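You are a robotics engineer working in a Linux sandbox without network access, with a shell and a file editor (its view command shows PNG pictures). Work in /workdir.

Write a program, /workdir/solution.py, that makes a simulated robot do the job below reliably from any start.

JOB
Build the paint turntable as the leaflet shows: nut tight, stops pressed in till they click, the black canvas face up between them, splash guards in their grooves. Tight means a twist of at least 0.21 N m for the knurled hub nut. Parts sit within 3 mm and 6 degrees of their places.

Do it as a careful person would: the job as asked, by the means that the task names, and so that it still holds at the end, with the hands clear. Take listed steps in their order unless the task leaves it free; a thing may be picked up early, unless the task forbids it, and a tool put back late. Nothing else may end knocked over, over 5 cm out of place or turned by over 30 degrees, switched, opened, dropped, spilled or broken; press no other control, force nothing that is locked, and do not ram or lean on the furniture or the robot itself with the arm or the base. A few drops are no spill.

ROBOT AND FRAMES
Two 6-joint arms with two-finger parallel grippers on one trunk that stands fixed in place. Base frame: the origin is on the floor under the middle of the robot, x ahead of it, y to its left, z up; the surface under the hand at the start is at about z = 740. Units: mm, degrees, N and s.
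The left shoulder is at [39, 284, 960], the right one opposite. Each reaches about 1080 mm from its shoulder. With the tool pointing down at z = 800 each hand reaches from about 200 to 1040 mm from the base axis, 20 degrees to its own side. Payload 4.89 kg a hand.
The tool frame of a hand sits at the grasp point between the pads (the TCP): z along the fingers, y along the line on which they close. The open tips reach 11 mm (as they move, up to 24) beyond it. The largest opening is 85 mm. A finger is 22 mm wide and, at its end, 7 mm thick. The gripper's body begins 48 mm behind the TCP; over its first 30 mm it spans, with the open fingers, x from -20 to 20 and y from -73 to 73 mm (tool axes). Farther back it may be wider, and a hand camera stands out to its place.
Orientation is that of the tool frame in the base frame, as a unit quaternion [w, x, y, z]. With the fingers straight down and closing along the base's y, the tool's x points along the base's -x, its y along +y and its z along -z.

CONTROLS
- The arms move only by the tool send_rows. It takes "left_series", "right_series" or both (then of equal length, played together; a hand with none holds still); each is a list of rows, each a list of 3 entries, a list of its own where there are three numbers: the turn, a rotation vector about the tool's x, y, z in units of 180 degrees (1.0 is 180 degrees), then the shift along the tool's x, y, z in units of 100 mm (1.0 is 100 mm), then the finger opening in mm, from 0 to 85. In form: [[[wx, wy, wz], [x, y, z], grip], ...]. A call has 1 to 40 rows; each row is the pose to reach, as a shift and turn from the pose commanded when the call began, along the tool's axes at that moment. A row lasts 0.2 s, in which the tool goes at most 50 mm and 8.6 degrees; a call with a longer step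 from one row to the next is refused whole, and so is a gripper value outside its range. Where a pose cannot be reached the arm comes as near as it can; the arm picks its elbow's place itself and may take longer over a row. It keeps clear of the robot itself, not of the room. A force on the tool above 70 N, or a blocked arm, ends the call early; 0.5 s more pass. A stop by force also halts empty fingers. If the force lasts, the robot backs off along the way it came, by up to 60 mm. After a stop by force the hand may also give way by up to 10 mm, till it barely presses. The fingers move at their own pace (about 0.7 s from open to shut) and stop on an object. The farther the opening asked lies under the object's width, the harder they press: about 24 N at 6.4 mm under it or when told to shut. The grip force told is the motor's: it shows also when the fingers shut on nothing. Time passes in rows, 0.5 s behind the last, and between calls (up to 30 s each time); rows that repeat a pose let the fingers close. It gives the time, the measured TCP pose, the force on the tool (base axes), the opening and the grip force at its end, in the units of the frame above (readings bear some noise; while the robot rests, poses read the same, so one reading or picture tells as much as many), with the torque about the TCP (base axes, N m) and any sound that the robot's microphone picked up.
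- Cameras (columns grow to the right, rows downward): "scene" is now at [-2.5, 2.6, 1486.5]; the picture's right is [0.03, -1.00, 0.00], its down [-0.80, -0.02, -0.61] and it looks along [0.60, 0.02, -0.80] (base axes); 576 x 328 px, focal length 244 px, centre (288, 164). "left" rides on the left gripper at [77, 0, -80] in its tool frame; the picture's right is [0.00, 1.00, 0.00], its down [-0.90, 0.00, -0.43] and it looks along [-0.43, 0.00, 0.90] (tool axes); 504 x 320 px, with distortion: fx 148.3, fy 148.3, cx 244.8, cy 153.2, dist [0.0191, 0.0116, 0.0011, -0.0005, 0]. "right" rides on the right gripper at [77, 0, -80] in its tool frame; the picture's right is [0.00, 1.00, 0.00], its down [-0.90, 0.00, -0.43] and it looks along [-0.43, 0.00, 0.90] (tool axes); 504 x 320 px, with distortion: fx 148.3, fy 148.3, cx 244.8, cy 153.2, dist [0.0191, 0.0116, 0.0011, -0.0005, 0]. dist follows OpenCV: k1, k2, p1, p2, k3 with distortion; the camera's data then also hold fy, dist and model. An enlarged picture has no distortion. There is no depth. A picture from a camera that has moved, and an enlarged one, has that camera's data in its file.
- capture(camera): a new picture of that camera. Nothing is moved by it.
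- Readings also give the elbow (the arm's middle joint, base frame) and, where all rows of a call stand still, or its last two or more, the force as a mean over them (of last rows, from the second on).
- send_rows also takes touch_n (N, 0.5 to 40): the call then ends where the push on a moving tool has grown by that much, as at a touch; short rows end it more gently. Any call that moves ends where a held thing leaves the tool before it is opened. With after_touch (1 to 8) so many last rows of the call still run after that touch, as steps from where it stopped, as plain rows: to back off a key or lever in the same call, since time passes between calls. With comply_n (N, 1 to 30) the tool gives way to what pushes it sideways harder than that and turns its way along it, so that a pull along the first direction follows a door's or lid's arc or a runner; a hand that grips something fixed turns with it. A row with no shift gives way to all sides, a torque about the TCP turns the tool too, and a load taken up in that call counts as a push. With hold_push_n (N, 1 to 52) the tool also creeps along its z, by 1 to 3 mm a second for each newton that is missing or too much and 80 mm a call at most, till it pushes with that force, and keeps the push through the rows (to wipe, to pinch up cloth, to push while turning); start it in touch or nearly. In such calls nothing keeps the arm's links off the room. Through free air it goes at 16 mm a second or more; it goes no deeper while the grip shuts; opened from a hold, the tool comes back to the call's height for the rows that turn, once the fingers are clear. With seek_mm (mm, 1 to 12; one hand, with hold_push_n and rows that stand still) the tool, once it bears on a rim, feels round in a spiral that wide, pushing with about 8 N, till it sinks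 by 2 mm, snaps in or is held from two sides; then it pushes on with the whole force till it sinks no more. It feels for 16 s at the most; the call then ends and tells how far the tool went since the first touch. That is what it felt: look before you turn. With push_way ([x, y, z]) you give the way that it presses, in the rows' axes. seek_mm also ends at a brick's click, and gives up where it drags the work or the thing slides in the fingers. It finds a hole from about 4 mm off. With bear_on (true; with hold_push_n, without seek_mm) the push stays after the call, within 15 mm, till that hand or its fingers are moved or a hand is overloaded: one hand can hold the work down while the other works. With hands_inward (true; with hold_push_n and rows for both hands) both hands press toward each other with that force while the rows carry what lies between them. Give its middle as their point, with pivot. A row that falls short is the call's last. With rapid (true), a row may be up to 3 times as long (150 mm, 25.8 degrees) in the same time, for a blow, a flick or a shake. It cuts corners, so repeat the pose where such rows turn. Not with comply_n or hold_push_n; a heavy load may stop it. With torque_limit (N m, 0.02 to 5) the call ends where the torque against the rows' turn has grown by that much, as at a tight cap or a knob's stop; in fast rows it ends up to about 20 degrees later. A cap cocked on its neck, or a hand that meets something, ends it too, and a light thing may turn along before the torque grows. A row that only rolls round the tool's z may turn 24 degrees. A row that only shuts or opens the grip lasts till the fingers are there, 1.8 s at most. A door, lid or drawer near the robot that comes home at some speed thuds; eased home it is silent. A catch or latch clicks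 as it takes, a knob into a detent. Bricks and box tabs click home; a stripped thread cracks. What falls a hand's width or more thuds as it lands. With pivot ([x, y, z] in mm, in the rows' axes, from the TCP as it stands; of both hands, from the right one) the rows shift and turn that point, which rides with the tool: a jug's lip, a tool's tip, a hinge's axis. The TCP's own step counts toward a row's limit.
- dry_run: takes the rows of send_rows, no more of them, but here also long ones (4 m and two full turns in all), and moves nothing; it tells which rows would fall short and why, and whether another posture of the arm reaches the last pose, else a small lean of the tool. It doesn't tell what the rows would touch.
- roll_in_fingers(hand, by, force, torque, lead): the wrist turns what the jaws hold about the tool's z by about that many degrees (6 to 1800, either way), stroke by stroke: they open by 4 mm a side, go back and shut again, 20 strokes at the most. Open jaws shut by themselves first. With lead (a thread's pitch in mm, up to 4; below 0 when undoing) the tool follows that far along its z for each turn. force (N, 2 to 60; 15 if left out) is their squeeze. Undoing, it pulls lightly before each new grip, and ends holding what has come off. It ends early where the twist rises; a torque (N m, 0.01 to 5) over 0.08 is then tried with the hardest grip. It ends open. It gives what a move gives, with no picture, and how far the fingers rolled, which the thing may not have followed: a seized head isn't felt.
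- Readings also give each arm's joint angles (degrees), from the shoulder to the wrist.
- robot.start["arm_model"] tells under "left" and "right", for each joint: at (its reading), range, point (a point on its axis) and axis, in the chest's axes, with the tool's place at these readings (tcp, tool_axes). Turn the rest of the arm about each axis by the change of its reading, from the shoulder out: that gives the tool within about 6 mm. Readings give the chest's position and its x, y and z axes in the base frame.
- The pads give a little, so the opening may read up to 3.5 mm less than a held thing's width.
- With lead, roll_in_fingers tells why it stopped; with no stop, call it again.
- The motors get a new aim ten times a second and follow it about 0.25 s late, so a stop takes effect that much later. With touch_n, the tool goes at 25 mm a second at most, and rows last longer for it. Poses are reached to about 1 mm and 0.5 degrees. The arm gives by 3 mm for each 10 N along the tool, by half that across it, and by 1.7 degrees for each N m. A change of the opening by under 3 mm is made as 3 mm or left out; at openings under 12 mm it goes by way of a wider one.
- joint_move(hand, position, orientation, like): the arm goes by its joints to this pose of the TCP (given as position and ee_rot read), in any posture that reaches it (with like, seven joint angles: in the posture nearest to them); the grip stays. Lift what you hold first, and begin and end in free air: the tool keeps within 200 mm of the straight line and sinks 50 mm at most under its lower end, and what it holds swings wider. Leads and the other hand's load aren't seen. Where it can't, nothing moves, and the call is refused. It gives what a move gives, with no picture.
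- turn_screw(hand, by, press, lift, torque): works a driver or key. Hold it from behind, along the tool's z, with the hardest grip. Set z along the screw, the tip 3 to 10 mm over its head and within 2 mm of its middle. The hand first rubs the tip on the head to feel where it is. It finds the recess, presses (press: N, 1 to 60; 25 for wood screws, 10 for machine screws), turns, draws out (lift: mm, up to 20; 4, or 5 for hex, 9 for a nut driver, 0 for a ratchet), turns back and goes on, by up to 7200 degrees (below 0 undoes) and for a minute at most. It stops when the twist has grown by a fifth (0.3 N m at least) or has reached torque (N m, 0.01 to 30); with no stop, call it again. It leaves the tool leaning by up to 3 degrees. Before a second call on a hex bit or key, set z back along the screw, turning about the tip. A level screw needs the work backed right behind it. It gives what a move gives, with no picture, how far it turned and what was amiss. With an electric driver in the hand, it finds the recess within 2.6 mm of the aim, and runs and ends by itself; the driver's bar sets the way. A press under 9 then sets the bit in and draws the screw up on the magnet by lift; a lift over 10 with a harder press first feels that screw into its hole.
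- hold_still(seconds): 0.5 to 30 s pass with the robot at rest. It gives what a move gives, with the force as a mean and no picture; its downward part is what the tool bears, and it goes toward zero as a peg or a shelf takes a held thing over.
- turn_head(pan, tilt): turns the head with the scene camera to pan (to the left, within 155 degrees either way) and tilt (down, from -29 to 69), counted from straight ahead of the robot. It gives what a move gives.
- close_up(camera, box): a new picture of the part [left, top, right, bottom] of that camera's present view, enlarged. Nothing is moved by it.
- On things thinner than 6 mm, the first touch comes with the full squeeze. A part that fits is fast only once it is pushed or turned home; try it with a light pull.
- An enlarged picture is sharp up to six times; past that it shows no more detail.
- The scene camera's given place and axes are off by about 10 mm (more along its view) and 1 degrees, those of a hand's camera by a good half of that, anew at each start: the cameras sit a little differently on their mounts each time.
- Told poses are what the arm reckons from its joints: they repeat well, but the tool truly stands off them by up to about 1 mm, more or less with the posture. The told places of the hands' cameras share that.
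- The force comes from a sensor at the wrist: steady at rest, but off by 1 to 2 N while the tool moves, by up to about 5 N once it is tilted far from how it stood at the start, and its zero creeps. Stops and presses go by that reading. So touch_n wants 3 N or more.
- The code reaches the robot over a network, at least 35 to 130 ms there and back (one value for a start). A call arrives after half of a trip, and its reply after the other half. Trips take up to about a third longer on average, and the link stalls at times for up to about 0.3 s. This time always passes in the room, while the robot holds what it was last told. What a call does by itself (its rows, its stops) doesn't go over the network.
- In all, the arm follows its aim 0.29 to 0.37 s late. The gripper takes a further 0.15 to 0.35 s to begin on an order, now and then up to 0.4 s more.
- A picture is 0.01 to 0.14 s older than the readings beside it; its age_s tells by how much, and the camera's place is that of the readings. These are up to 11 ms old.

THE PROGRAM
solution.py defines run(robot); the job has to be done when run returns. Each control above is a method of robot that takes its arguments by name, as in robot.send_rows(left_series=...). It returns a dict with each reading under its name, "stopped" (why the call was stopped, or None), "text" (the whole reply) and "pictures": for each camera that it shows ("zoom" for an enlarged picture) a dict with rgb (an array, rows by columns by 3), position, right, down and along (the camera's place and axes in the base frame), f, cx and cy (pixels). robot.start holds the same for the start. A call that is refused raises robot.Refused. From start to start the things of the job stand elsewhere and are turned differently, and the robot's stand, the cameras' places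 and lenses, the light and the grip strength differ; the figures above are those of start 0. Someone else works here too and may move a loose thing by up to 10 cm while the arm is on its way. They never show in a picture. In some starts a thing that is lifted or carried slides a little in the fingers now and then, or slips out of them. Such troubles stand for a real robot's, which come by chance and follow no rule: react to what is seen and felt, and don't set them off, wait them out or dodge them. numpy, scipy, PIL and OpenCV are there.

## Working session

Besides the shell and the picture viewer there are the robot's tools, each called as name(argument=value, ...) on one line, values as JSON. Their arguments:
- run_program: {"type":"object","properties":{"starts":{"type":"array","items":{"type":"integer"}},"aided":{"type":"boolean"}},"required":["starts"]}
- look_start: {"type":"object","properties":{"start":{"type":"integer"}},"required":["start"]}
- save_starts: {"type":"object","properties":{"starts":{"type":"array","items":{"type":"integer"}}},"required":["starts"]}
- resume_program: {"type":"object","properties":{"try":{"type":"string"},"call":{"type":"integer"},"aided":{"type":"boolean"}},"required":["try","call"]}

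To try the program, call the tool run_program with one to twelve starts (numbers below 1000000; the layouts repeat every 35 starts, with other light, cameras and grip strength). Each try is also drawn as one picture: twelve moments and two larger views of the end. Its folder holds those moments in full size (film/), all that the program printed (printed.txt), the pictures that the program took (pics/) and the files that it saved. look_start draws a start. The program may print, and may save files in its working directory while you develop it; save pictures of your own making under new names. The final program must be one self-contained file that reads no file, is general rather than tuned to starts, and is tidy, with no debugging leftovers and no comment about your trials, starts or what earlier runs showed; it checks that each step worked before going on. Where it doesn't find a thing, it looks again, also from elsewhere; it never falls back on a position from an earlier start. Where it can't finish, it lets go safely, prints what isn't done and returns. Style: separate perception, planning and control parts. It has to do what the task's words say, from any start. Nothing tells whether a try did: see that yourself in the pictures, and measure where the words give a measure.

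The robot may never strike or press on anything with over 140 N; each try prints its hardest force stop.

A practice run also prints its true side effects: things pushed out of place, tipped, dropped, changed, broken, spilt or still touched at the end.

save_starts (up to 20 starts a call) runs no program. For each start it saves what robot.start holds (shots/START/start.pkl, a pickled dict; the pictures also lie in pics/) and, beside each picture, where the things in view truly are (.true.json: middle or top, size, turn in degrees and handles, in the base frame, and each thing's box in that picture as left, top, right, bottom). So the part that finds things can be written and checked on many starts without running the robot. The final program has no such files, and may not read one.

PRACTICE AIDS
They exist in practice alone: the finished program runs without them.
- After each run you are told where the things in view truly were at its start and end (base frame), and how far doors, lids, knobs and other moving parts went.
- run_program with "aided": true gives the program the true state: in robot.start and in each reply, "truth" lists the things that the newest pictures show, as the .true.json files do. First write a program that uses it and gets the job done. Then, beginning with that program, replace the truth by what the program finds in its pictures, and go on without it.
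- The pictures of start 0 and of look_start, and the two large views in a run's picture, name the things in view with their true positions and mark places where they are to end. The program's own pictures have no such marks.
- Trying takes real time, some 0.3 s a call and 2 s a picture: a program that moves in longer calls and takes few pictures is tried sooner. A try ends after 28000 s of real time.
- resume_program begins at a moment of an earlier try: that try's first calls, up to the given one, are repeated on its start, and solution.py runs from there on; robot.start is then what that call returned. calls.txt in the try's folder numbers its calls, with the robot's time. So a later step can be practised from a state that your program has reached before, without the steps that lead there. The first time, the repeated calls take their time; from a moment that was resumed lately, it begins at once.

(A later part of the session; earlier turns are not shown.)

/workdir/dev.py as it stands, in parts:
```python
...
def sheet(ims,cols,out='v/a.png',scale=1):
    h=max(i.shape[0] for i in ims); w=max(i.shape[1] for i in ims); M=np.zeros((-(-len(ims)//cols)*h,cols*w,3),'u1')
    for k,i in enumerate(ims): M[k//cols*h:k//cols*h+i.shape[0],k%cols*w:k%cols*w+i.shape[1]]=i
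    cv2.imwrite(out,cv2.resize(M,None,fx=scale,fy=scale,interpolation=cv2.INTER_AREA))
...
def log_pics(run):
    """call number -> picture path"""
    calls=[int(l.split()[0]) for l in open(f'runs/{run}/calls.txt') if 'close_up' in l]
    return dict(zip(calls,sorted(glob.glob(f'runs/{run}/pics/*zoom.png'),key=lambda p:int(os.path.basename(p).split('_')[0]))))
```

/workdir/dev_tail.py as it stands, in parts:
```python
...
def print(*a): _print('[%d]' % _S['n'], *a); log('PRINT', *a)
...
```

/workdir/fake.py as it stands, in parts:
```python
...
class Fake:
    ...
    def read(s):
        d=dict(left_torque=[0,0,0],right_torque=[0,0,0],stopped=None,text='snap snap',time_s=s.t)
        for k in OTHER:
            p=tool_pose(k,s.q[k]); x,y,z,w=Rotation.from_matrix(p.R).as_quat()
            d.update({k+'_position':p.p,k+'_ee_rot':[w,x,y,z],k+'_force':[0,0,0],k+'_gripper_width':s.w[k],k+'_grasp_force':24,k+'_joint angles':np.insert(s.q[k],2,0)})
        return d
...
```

run_program(starts=[78,90,111,118])

```text
start 78: the simulator could not run this start; take another

start 90: the program ran to its end; ended at 1087 s after 449 calls; force stops 0; side effects: none; picture: runs/046_start90/film.png
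truly, at the start (base frame, mm): turntable base middle [652.0, 162.0, 783.0], turned -89.0 degrees; wide washer middle [841.0, 221.0, 759.0], turned 180.0 degrees; thrust bearing middle [463.0, 133.0, 745.0], turned 139.0 degrees; turntable hub middle [380.0, -232.0, 768.0], turned -32.0 degrees; orange cross arm middle [1002.0, 79.0, 747.0], turned -176.0 degrees; green cross arm middle [973.0, -77.0, 747.0], turned -77.0 degrees; black primed canvas middle [975.0, 170.0, 789.0], turned 180.0 degrees; splash guard middle [360.0, 47.0, 793.0], turned 180.0 degrees; splash guard middle [360.0, 12.0, 793.0], turned 180.0 degrees; splash guard middle [360.0, -23.0, 793.0], turned 180.0 degrees; splash guard middle [360.0, -58.0, 793.0], turned 180.0 degrees; knurled hub nut middle [264.0, 99.0, 747.0], turned -176.0 degrees; canvas stop middle [446.0, 235.0, 761.0], turned 180.0 degrees; canvas stop middle [392.0, 235.0, 761.0], turned 180.0 degrees; canvas stop middle [338.0, 235.0, 761.0], turned 180.0 degrees; canvas stop middle [284.0, 235.0, 761.0], turned 180.0 degrees
truly, at the end (base frame, mm): turntable base middle [652.0, 162.0, 783.0], turned -89.0 degrees; thrust bearing middle [653.0, 162.0, 764.0], turned 178.0 degrees; orange cross arm middle [653.0, 161.0, 801.0], turned -175.0 degrees; green cross arm middle [652.0, 161.0, 801.0], turned -87.0 degrees; black primed canvas middle [654.0, 161.0, 827.0], turned -178.0 degrees; splash guard middle [656.0, 39.0, 804.0], turned -178.0 degrees; splash guard middle [530.0, 159.0, 804.0], turned 91.0 degrees; splash guard middle [649.0, 284.0, 804.0], turned -179.0 degrees; splash guard middle [775.0, 166.0, 804.0], turned 91.0 degrees; canvas stop middle [733.0, 168.0, 815.0], turned -175.0 degrees; canvas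 stop middle [572.0, 155.0, 815.0], turned -176.0 degrees; canvas stop middle [656.0, 80.0, 815.0], turned 91.0 degrees; canvas stop middle [649.0, 242.0, 815.0], turned -177.0 degrees; scrap tray middle [440.0, -610.0, 755.0], turned 0.0 degrees
hub nut: what the left hand held slipped out

start 111: the program ran to its end; ended at 1059 s after 404 calls; force stops 0; side effects: none; picture: runs/046_start111/film.png
truly, at the start (base frame, mm): turntable base middle [655.0, 90.0, 783.0], turned 180.0 degrees; wide washer middle [841.0, 221.0, 759.0], turned 180.0 degrees; wide washer middle [841.0, 149.0, 759.0], turned 180.0 degrees; thrust bearing middle [360.0, -215.0, 745.0], turned 117.0 degrees; turntable hub middle [443.0, 112.0, 768.0], turned 160.0 degrees; orange cross arm middle [915.0, 22.0, 747.0], turned 179.0 degrees; green cross arm middle [935.0, -45.0, 747.0], turned 178.0 degrees; black primed canvas middle [975.0, 170.0, 789.0], turned 180.0 degrees; splash guard middle [360.0, 47.0, 793.0], turned 180.0 degrees; splash guard middle [360.0, 12.0, 793.0], turned 180.0 degrees; splash guard middle [360.0, -23.0, 793.0], turned 180.0 degrees; splash guard middle [360.0, -58.0, 793.0], turned 180.0 degrees; knurled hub nut middle [282.0, 163.0, 747.0], turned 166.0 degrees; canvas stop middle [446.0, 235.0, 761.0], turned 180.0 degrees; canvas stop middle [392.0, 235.0, 761.0], turned 180.0 degrees; canvas stop middle [338.0, 235.0, 761.0], turned 180.0 degrees
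truly, at the end (base frame, mm): turntable base middle [655.0, 90.0, 783.0], turned 180.0 degrees; wide washer middle [656.0, 89.0, 809.0], turned -165.0 degrees; wide washer middle [656.0, 90.0, 758.0], turned -179.0 degrees; turntable hub middle [655.0, 89.0, 798.0], turned -92.0 degrees; orange cross arm middle [656.0, 90.0, 801.0], turned 179.0 degrees; green cross arm middle [655.0, 90.0, 801.0], turned 89.0 degrees; black primed canvas middle [656.0, 89.0, 827.0], turned 179.0 degrees; splash guard middle [655.0, -33.0, 804.0], turned 180.0 degrees; splash guard middle [532.0, 90.0, 804.0], turned 90.0 degrees; splash guard middle [655.0, 212.0, 804.0], turned -180.0 degrees; splash guard middle [778.0, 90.0, 804.0], turned 90.0 degrees; canvas stop middle [737.0, 88.0, 815.0], turned 178.0 degrees; canvas stop middle [575.0, 91.0, 815.0], turned 179.0 degrees; canvas stop middle [655.0, 9.0, 815.0], turned 90.0 degrees; canvas stop middle [656.0, 171.0, 815.0], turned 90.0 degrees; scrap tray middle [440.0, -610.0, 755.0], turned 0.0 degrees

start 118: the program ran to its end; ended at 1177 s after 451 calls; force stops 0; side effects: none; picture: runs/046_start118/film.png
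truly, at the start (base frame, mm): turntable base middle [655.0, -110.0, 783.0], turned -180.0 degrees; wide washer middle [841.0, 21.0, 759.0], turned 180.0 degrees; wide washer middle [841.0, -51.0, 759.0], turned 180.0 degrees; thrust bearing middle [598.0, 80.0, 745.0], turned -47.0 degrees; turntable hub middle [421.0, -62.0, 768.0], turned -172.0 degrees; orange cross arm middle [965.0, -163.0, 747.0], turned -168.0 degrees; green cross arm middle [1014.0, -272.0, 747.0], turned -5.0 degrees; black primed canvas middle [975.0, -30.0, 789.0], turned -180.0 degrees; splash guard middle [360.0, -153.0, 793.0], turned -180.0 degrees; splash guard middle [360.0, -187.0, 793.0], turned -180.0 degrees; splash guard middle [360.0, -223.0, 793.0], turned -180.0 degrees; splash guard middle [360.0, -257.0, 793.0], turned -180.0 degrees; knurled hub nut middle [254.0, -37.0, 747.0], turned -125.0 degrees; canvas stop middle [446.0, 35.0, 761.0], turned -180.0 degrees; canvas stop middle [392.0, 35.0, 761.0], turned -180.0 degrees; canvas stop middle [338.0, 35.0, 761.0], turned -180.0 degrees
truly, at the end (base frame, mm): turntable base middle [655.0, -110.0, 783.0], turned 180.0 degrees; wide washer middle [655.0, -110.0, 809.0], turned -166.0 degrees; thrust bearing middle [655.0, -110.0, 764.0], turned -2.0 degrees; turntable hub middle [655.0, -111.0, 798.0], turned 178.0 degrees; orange cross arm middle [655.0, -110.0, 801.0], turned 179.0 degrees; green cross arm middle [655.0, -110.0, 801.0], turned 90.0 degrees; black primed canvas middle [654.0, -110.0, 827.0], turned 179.0 degrees; splash guard middle [655.0, -232.0, 804.0], turned 180.0 degrees; splash guard middle [532.0, -110.0, 804.0], turned -90.0 degrees; splash guard middle [655.0, 13.0, 804.0], turned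 180.0 degrees; splash guard middle [777.0, -110.0, 804.0], turned -90.0 degrees; canvas stop middle [736.0, -112.0, 815.0], turned 180.0 degrees; canvas stop middle [574.0, -109.0, 815.0], turned -180.0 degrees; canvas stop middle [656.0, -29.0, 815.0], turned 89.0 degrees; canvas stop middle [654.0, -191.0, 815.0], turned 90.0 degrees
```

```bash
cd /workdir; grep -n "roll_in" runs/046_start90/calls.txt runs/046_start111/calls.txt runs/046_start118/calls.txt; ls runs/046_start90 runs/046_start90/pics | head -20; python3 - <<'P'
exec(open('dev.py').read())
ims=[]
for run in ('046_start90','046_start111','046_start118','045_start68','045_start87','045_start94'):
    lp=log_pics(run); r=[int(l.split()[0]) for l in open(f'runs/{run}/calls.txt') if 'roll_in' in l]
    before=[k for k in lp if k<r[0]][-1]; after=[k for k in lp if k>r[-1]][0]
    for k in (before,after):
        im=cv2.imread(lp[k]); im=cv2.resize(im,(330,int(330*im.shape[0]/im.shape[1]))); cv2.putText(im,f'{run[9:]} call {k}',(5,18),0,.6,(0,255,255),2); ims.append(im)
sheet(ims,4,'v/nuts.png')
P
grep -n "def screw" -A22 src/g_control.py
```

```text
runs/046_start90/calls.txt:196:196 476.1 s roll_in_fingers
runs/046_start90/calls.txt:197:197 541.6 s roll_in_fingers
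runs/046_start90/calls.txt:198:198 579.2 s roll_in_fingers
runs/046_start111/calls.txt:166:166 430.2 s roll_in_fingers
runs/046_start111/calls.txt:167:167 497.1 s roll_in_fingers
runs/046_start111/calls.txt:168:168 535.2 s roll_in_fingers
runs/046_start118/calls.txt:197:197 517.5 s roll_in_fingers
runs/046_start118/calls.txt:198:198 584.0 s roll_in_fingers
runs/046_start118/calls.txt:199:199 621.6 s roll_in_fingers
runs/046_start90:
calls.txt
film
film.png
pics
printed.txt
solution.py

runs/046_start90/pics:
000_left.json
000_left.png
000_right.json
000_right.png
000_scene.json
000_scene.png
008_scene.json
008_scene.png
009_zoom.json
009_zoom.png
012_zoom.json
195:    def screw(self, travel, pitch, twist):
196-        """Turns what lies between the fingers down its thread; tells whether the twist was reached near its end."""
197-        turned, expected = 0.0, 360 * travel / pitch
198-        for _ in range(12):
199-            more = float(np.clip(expected + 240 - turned, 360, 1800))
200-            reply = self.link.call("roll_in_fingers", hand=self.side, by=more, force=15, torque=twist, lead=pitch)
201-            self.grip, turned = self.width, turned + reply["fingers rolled"]
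202-            if "torque asked" in (reply["stopped"] or "") and turned > expected - 480:
203-                return True
204-            if turned > expected + 1080:
205-                break
206-        return False
207-
208-    def blockers(self):
209-        return [s.placed(self.pose) for s in gripper_blockers(self.width)]
210-
211-    def look(self, points, margin):
212-        picture = self.link.enlarge(self.side, self.lens, self.pose @ HAND_CAMERA @ self.mount, points, margin)
213-        return View(picture, self.mount, self.blockers(), self.brightness)
214-
215-
216-class Rig:
217-    """Both hands, moving among the things on the bench."""
```

View /workdir/v/nuts.png

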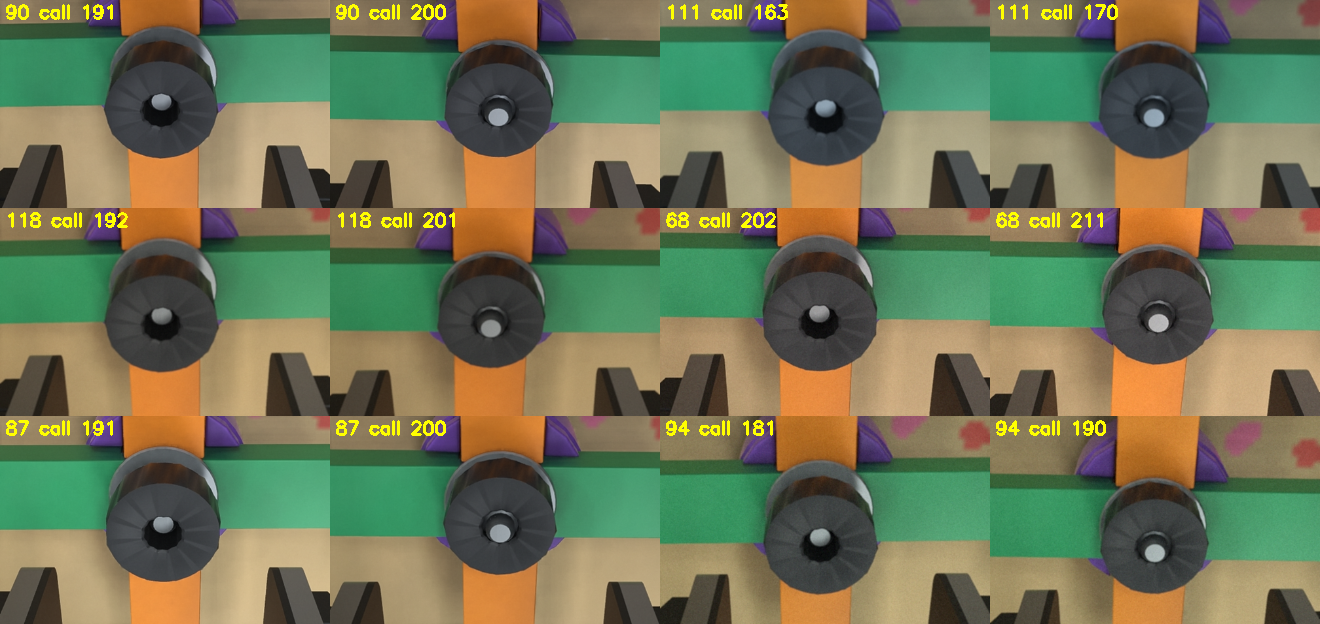

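run_program(starts=[106,121,82,115])

```text
start 106: the program ran to its end; ended at 1193 s after 464 calls; force stops 0; side effects: none; picture: runs/047_start106/film.png
truly, at the start (base frame, mm): turntable base middle [701.0, -146.0, 783.0], turned -92.0 degrees; wide washer middle [891.0, 21.0, 759.0], turned 180.0 degrees; thrust bearing middle [760.0, 56.0, 745.0], turned -37.0 degrees; turntable hub middle [501.0, -90.0, 768.0], turned -159.0 degrees; orange cross arm middle [1023.0, -173.0, 747.0], turned -145.0 degrees; green cross arm middle [1001.0, -271.0, 747.0], turned -1.0 degrees; black primed canvas middle [1025.0, -30.0, 789.0], turned 180.0 degrees; splash guard middle [410.0, -153.0, 793.0], turned 180.0 degrees; splash guard middle [410.0, -188.0, 793.0], turned 180.0 degrees; splash guard middle [410.0, -223.0, 793.0], turned 180.0 degrees; splash guard middle [410.0, -258.0, 793.0], turned 180.0 degrees; knurled hub nut middle [366.0, -88.0, 747.0], turned 147.0 degrees; canvas stop middle [496.0, 35.0, 761.0], turned 180.0 degrees; canvas stop middle [442.0, 35.0, 761.0], turned 180.0 degrees; canvas stop middle [388.0, 35.0, 761.0], turned 180.0 degrees; canvas stop middle [334.0, 35.0, 761.0], turned 180.0 degrees
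truly, at the end (base frame, mm): turntable base middle [701.0, -146.0, 783.0], turned -92.0 degrees; wide washer middle [701.0, -147.0, 809.0], turned -169.0 degrees; thrust bearing middle [701.0, -146.0, 764.0], turned -47.0 degrees; turntable hub middle [701.0, -147.0, 798.0], turned -93.0 degrees; orange cross arm middle [701.0, -147.0, 801.0], turned 178.0 degrees; green cross arm middle [701.0, -147.0, 801.0], turned 89.0 degrees; black primed canvas middle [701.0, -146.0, 827.0], turned 179.0 degrees; splash guard middle [697.0, -269.0, 804.0], turned 178.0 degrees; splash guard middle [579.0, -142.0, 804.0], turned -92.0 degrees; splash guard middle [705.0, -24.0, 804.0], turned 178.0 degrees; splash guard middle [824.0, -151.0, 804.0], turned -92.0 degrees; knurled hub nut middle [701.0, -147.0, 817.0], turned -162.0 degrees; canvas stop middle [782.0, -149.0, 815.0], turned 168.0 degrees; canvas stop middle [620.0, -145.0, 815.0], turned 178.0 degrees; canvas stop middle [703.0, -66.0, 815.0], turned 78.0 degrees; canvas stop middle [699.0, -228.0, 815.0], turned -91.0 degrees
stop: what the left hand held slipped out

start 121: the program ran to its end; ended at 1125 s after 454 calls; force stops 0; side effects: none; picture: runs/047_start121/film.png
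truly, at the start (base frame, mm): turntable base middle [655.0, 40.0, 783.0], turned 180.0 degrees; wide washer middle [841.0, 171.0, 759.0], turned 180.0 degrees; thrust bearing middle [365.0, 103.0, 745.0], turned -142.0 degrees; turntable hub middle [470.0, 102.0, 768.0], turned -175.0 degrees; orange cross arm middle [979.0, -122.0, 747.0], turned -34.0 degrees; green cross arm middle [972.0, 9.0, 747.0], turned -17.0 degrees; black primed canvas middle [975.0, 120.0, 789.0], turned 180.0 degrees; splash guard middle [360.0, -3.0, 793.0], turned 180.0 degrees; splash guard middle [360.0, -38.0, 793.0], turned 180.0 degrees; splash guard middle [360.0, -73.0, 793.0], turned 180.0 degrees; splash guard middle [360.0, -108.0, 793.0], turned 180.0 degrees; knurled hub nut middle [269.0, 105.0, 747.0], turned 176.0 degrees; canvas stop middle [446.0, 185.0, 761.0], turned 180.0 degrees; canvas stop middle [392.0, 185.0, 761.0], turned 180.0 degrees; canvas stop middle [338.0, 185.0, 761.0], turned 180.0 degrees; canvas stop middle [284.0, 185.0, 761.0], turned 180.0 degrees
truly, at the end (base frame, mm): turntable base middle [655.0, 40.0, 783.0], turned 180.0 degrees; wide washer middle [655.0, 39.0, 809.0], turned -165.0 degrees; thrust bearing middle [655.0, 40.0, 764.0], turned -133.0 degrees; turntable hub middle [655.0, 39.0, 798.0], turned 178.0 degrees; orange cross arm middle [655.0, 39.0, 801.0], turned -2.0 degrees; green cross arm middle [655.0, 39.0, 801.0], turned -90.0 degrees; black primed canvas middle [654.0, 40.0, 827.0], turned 179.0 degrees; splash guard middle [656.0, -83.0, 804.0], turned -180.0 degrees; splash guard middle [533.0, 40.0, 804.0], turned 90.0 degrees; splash guard middle [656.0, 162.0, 804.0], turned -180.0 degrees; splash guard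 middle [778.0, 39.0, 804.0], turned -90.0 degrees; canvas stop middle [736.0, 36.0, 815.0], turned 178.0 degrees; canvas stop middle [574.0, 42.0, 815.0], turned 178.0 degrees; canvas stop middle [654.0, -42.0, 815.0], turned 90.0 degrees; canvas stop middle [656.0, 120.0, 815.0], turned 89.0 degrees; scrap tray middle [440.0, -660.0, 755.0], turned 0.0 degrees

start 82: the program ran to its end; ended at 1065 s after 417 calls; force stops 0; side effects: none; picture: runs/047_start82/film.png
truly, at the start (base frame, mm): turntable base middle [655.0, 90.0, 783.0], turned 180.0 degrees; wide washer middle [841.0, 221.0, 759.0], turned 180.0 degrees; wide washer middle [841.0, 149.0, 759.0], turned 180.0 degrees; thrust bearing middle [326.0, 137.0, 745.0], turned -166.0 degrees; turntable hub middle [525.0, 271.0, 768.0], turned 179.0 degrees; orange cross arm middle [979.0, 55.0, 747.0], turned 9.0 degrees; green cross arm middle [956.0, -101.0, 747.0], turned -58.0 degrees; black primed canvas middle [975.0, 170.0, 789.0], turned 180.0 degrees; splash guard middle [360.0, 47.0, 793.0], turned 180.0 degrees; splash guard middle [360.0, 12.0, 793.0], turned 180.0 degrees; splash guard middle [360.0, -23.0, 793.0], turned 180.0 degrees; splash guard middle [360.0, -58.0, 793.0], turned 180.0 degrees; knurled hub nut middle [244.0, 125.0, 747.0], turned -119.0 degrees; canvas stop middle [446.0, 235.0, 761.0], turned 180.0 degrees; canvas stop middle [392.0, 235.0, 761.0], turned 180.0 degrees; canvas stop middle [338.0, 235.0, 761.0], turned 180.0 degrees
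truly, at the end (base frame, mm): turntable base middle [655.0, 90.0, 783.0], turned 180.0 degrees; wide washer middle [655.0, 89.0, 809.0], turned 107.0 degrees; wide washer middle [655.0, 90.0, 758.0], turned 167.0 degrees; thrust bearing middle [655.0, 90.0, 764.0], turned -136.0 degrees; turntable hub middle [655.0, 89.0, 798.0], turned 89.0 degrees; orange cross arm middle [655.0, 89.0, 801.0], turned 0.0 degrees; green cross arm middle [655.0, 89.0, 801.0], turned -89.0 degrees; black primed canvas middle [654.0, 90.0, 827.0], turned 179.0 degrees; splash guard middle [655.0, -32.0, 804.0], turned -180.0 degrees; splash guard middle [532.0, 90.0, 804.0], turned 90.0 degrees; splash guard middle [655.0, 212.0, 804.0], turned 180.0 degrees; splash guard middle [778.0, 90.0, 804.0], turned 90.0 degrees; canvas stop middle [736.0, 89.0, 815.0], turned 179.0 degrees; canvas stop middle [574.0, 88.0, 815.0], turned -180.0 degrees; canvas stop middle [656.0, 8.0, 815.0], turned 92.0 degrees; canvas stop middle [654.0, 170.0, 815.0], turned 91.0 degrees

start 115: the program ran to its end; ended at 1172 s after 434 calls; force stops 0; side effects: none; picture: runs/047_start115/film.png
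truly, at the start (base frame, mm): turntable base middle [705.0, -110.0, 783.0], turned -180.0 degrees; wide washer middle [891.0, 21.0, 759.0], turned 180.0 degrees; wide washer middle [891.0, -51.0, 759.0], turned 180.0 degrees; thrust bearing middle [616.0, 69.0, 745.0], turned -73.0 degrees; turntable hub middle [449.0, -77.0, 768.0], turned -177.0 degrees; orange cross arm middle [979.0, -178.0, 747.0], turned -27.0 degrees; green cross arm middle [994.0, -264.0, 747.0], turned 0.0 degrees; black primed canvas middle [1025.0, -30.0, 789.0], turned -180.0 degrees; splash guard middle [410.0, -153.0, 793.0], turned -180.0 degrees; splash guard middle [410.0, -187.0, 793.0], turned -180.0 degrees; splash guard middle [410.0, -223.0, 793.0], turned -180.0 degrees; splash guard middle [410.0, -257.0, 793.0], turned -180.0 degrees; knurled hub nut middle [335.0, -66.0, 747.0], turned -142.0 degrees; canvas stop middle [496.0, 35.0, 761.0], turned -180.0 degrees; canvas stop middle [442.0, 35.0, 761.0], turned -180.0 degrees; canvas stop middle [388.0, 35.0, 761.0], turned -180.0 degrees
truly, at the end (base frame, mm): turntable base middle [705.0, -110.0, 783.0], turned 180.0 degrees; wide washer middle [705.0, -110.0, 809.0], turned -163.0 degrees; wide washer middle [705.0, -110.0, 758.0], turned -164.0 degrees; thrust bearing middle [705.0, -110.0, 764.0], turned -27.0 degrees; turntable hub middle [705.0, -111.0, 798.0], turned -179.0 degrees; orange cross arm middle [705.0, -110.0, 801.0], turned -88.0 degrees; green cross arm middle [705.0, -110.0, 801.0], turned 1.0 degrees; black primed canvas middle [705.0, -109.0, 827.0], turned -179.0 degrees; splash guard middle [706.0, -233.0, 804.0], turned 180.0 degrees; splash guard middle [583.0, -109.0, 804.0], turned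 -90.0 degrees; splash guard middle [706.0, 12.0, 804.0], turned 180.0 degrees; splash guard middle [828.0, -111.0, 804.0], turned -90.0 degrees; knurled hub nut middle [705.0, -111.0, 817.0], turned 155.0 degrees; canvas stop middle [708.0, -191.0, 815.0], turned 92.0 degrees; canvas stop middle [702.0, -29.0, 815.0], turned 91.0 degrees; canvas stop middle [786.0, -108.0, 815.0], turned -178.0 degrees
```

View /workdir/runs/047_start115/film.png

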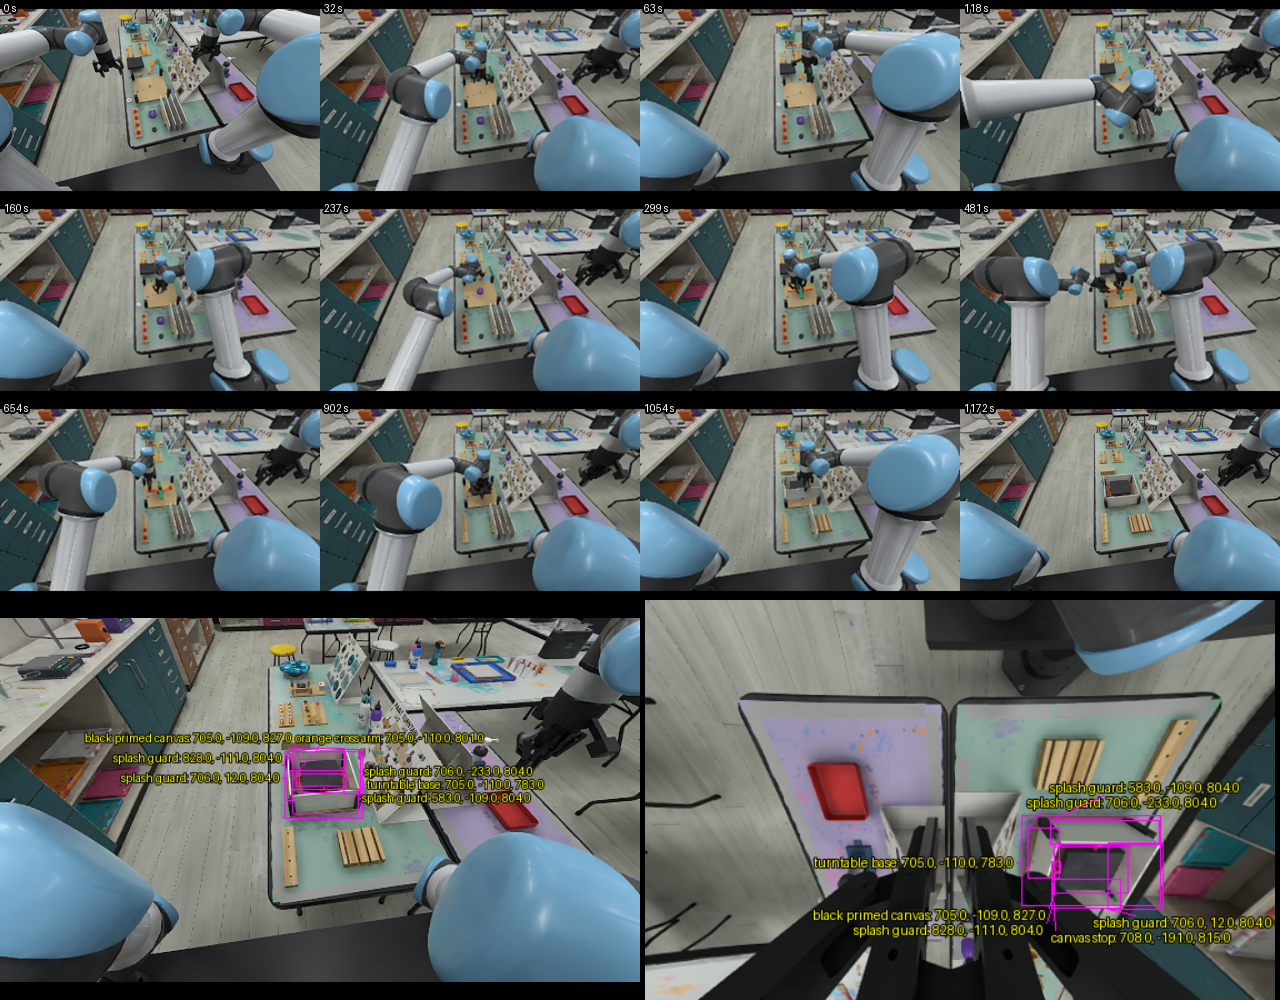

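```bash
cd /workdir; for r in runs/045_start* runs/046_start* runs/047_start*; do echo "$r $(cmp -s $r/solution.py solution.py && echo same-file) $(cat $r/printed.txt 2>/dev/null | tr '\n' ';')"; done; python3 -c "import ast;ast.parse(open('solution.py').read());print('parses')"
```

```text
runs/045_start62 same-file 
runs/045_start68 same-file 
runs/045_start87 same-file splash guard: what the right hand held slipped out;splash guard: what the right hand held slipped out;
runs/045_start94 same-file 
runs/046_start111 same-file 
runs/046_start118 same-file 
runs/046_start90 same-file hub nut: what the left hand held slipped out;
runs/047_start106 same-file stop: what the left hand held slipped out;
runs/047_start115 same-file 
runs/047_start121 same-file 
runs/047_start82 same-file 
parses
```

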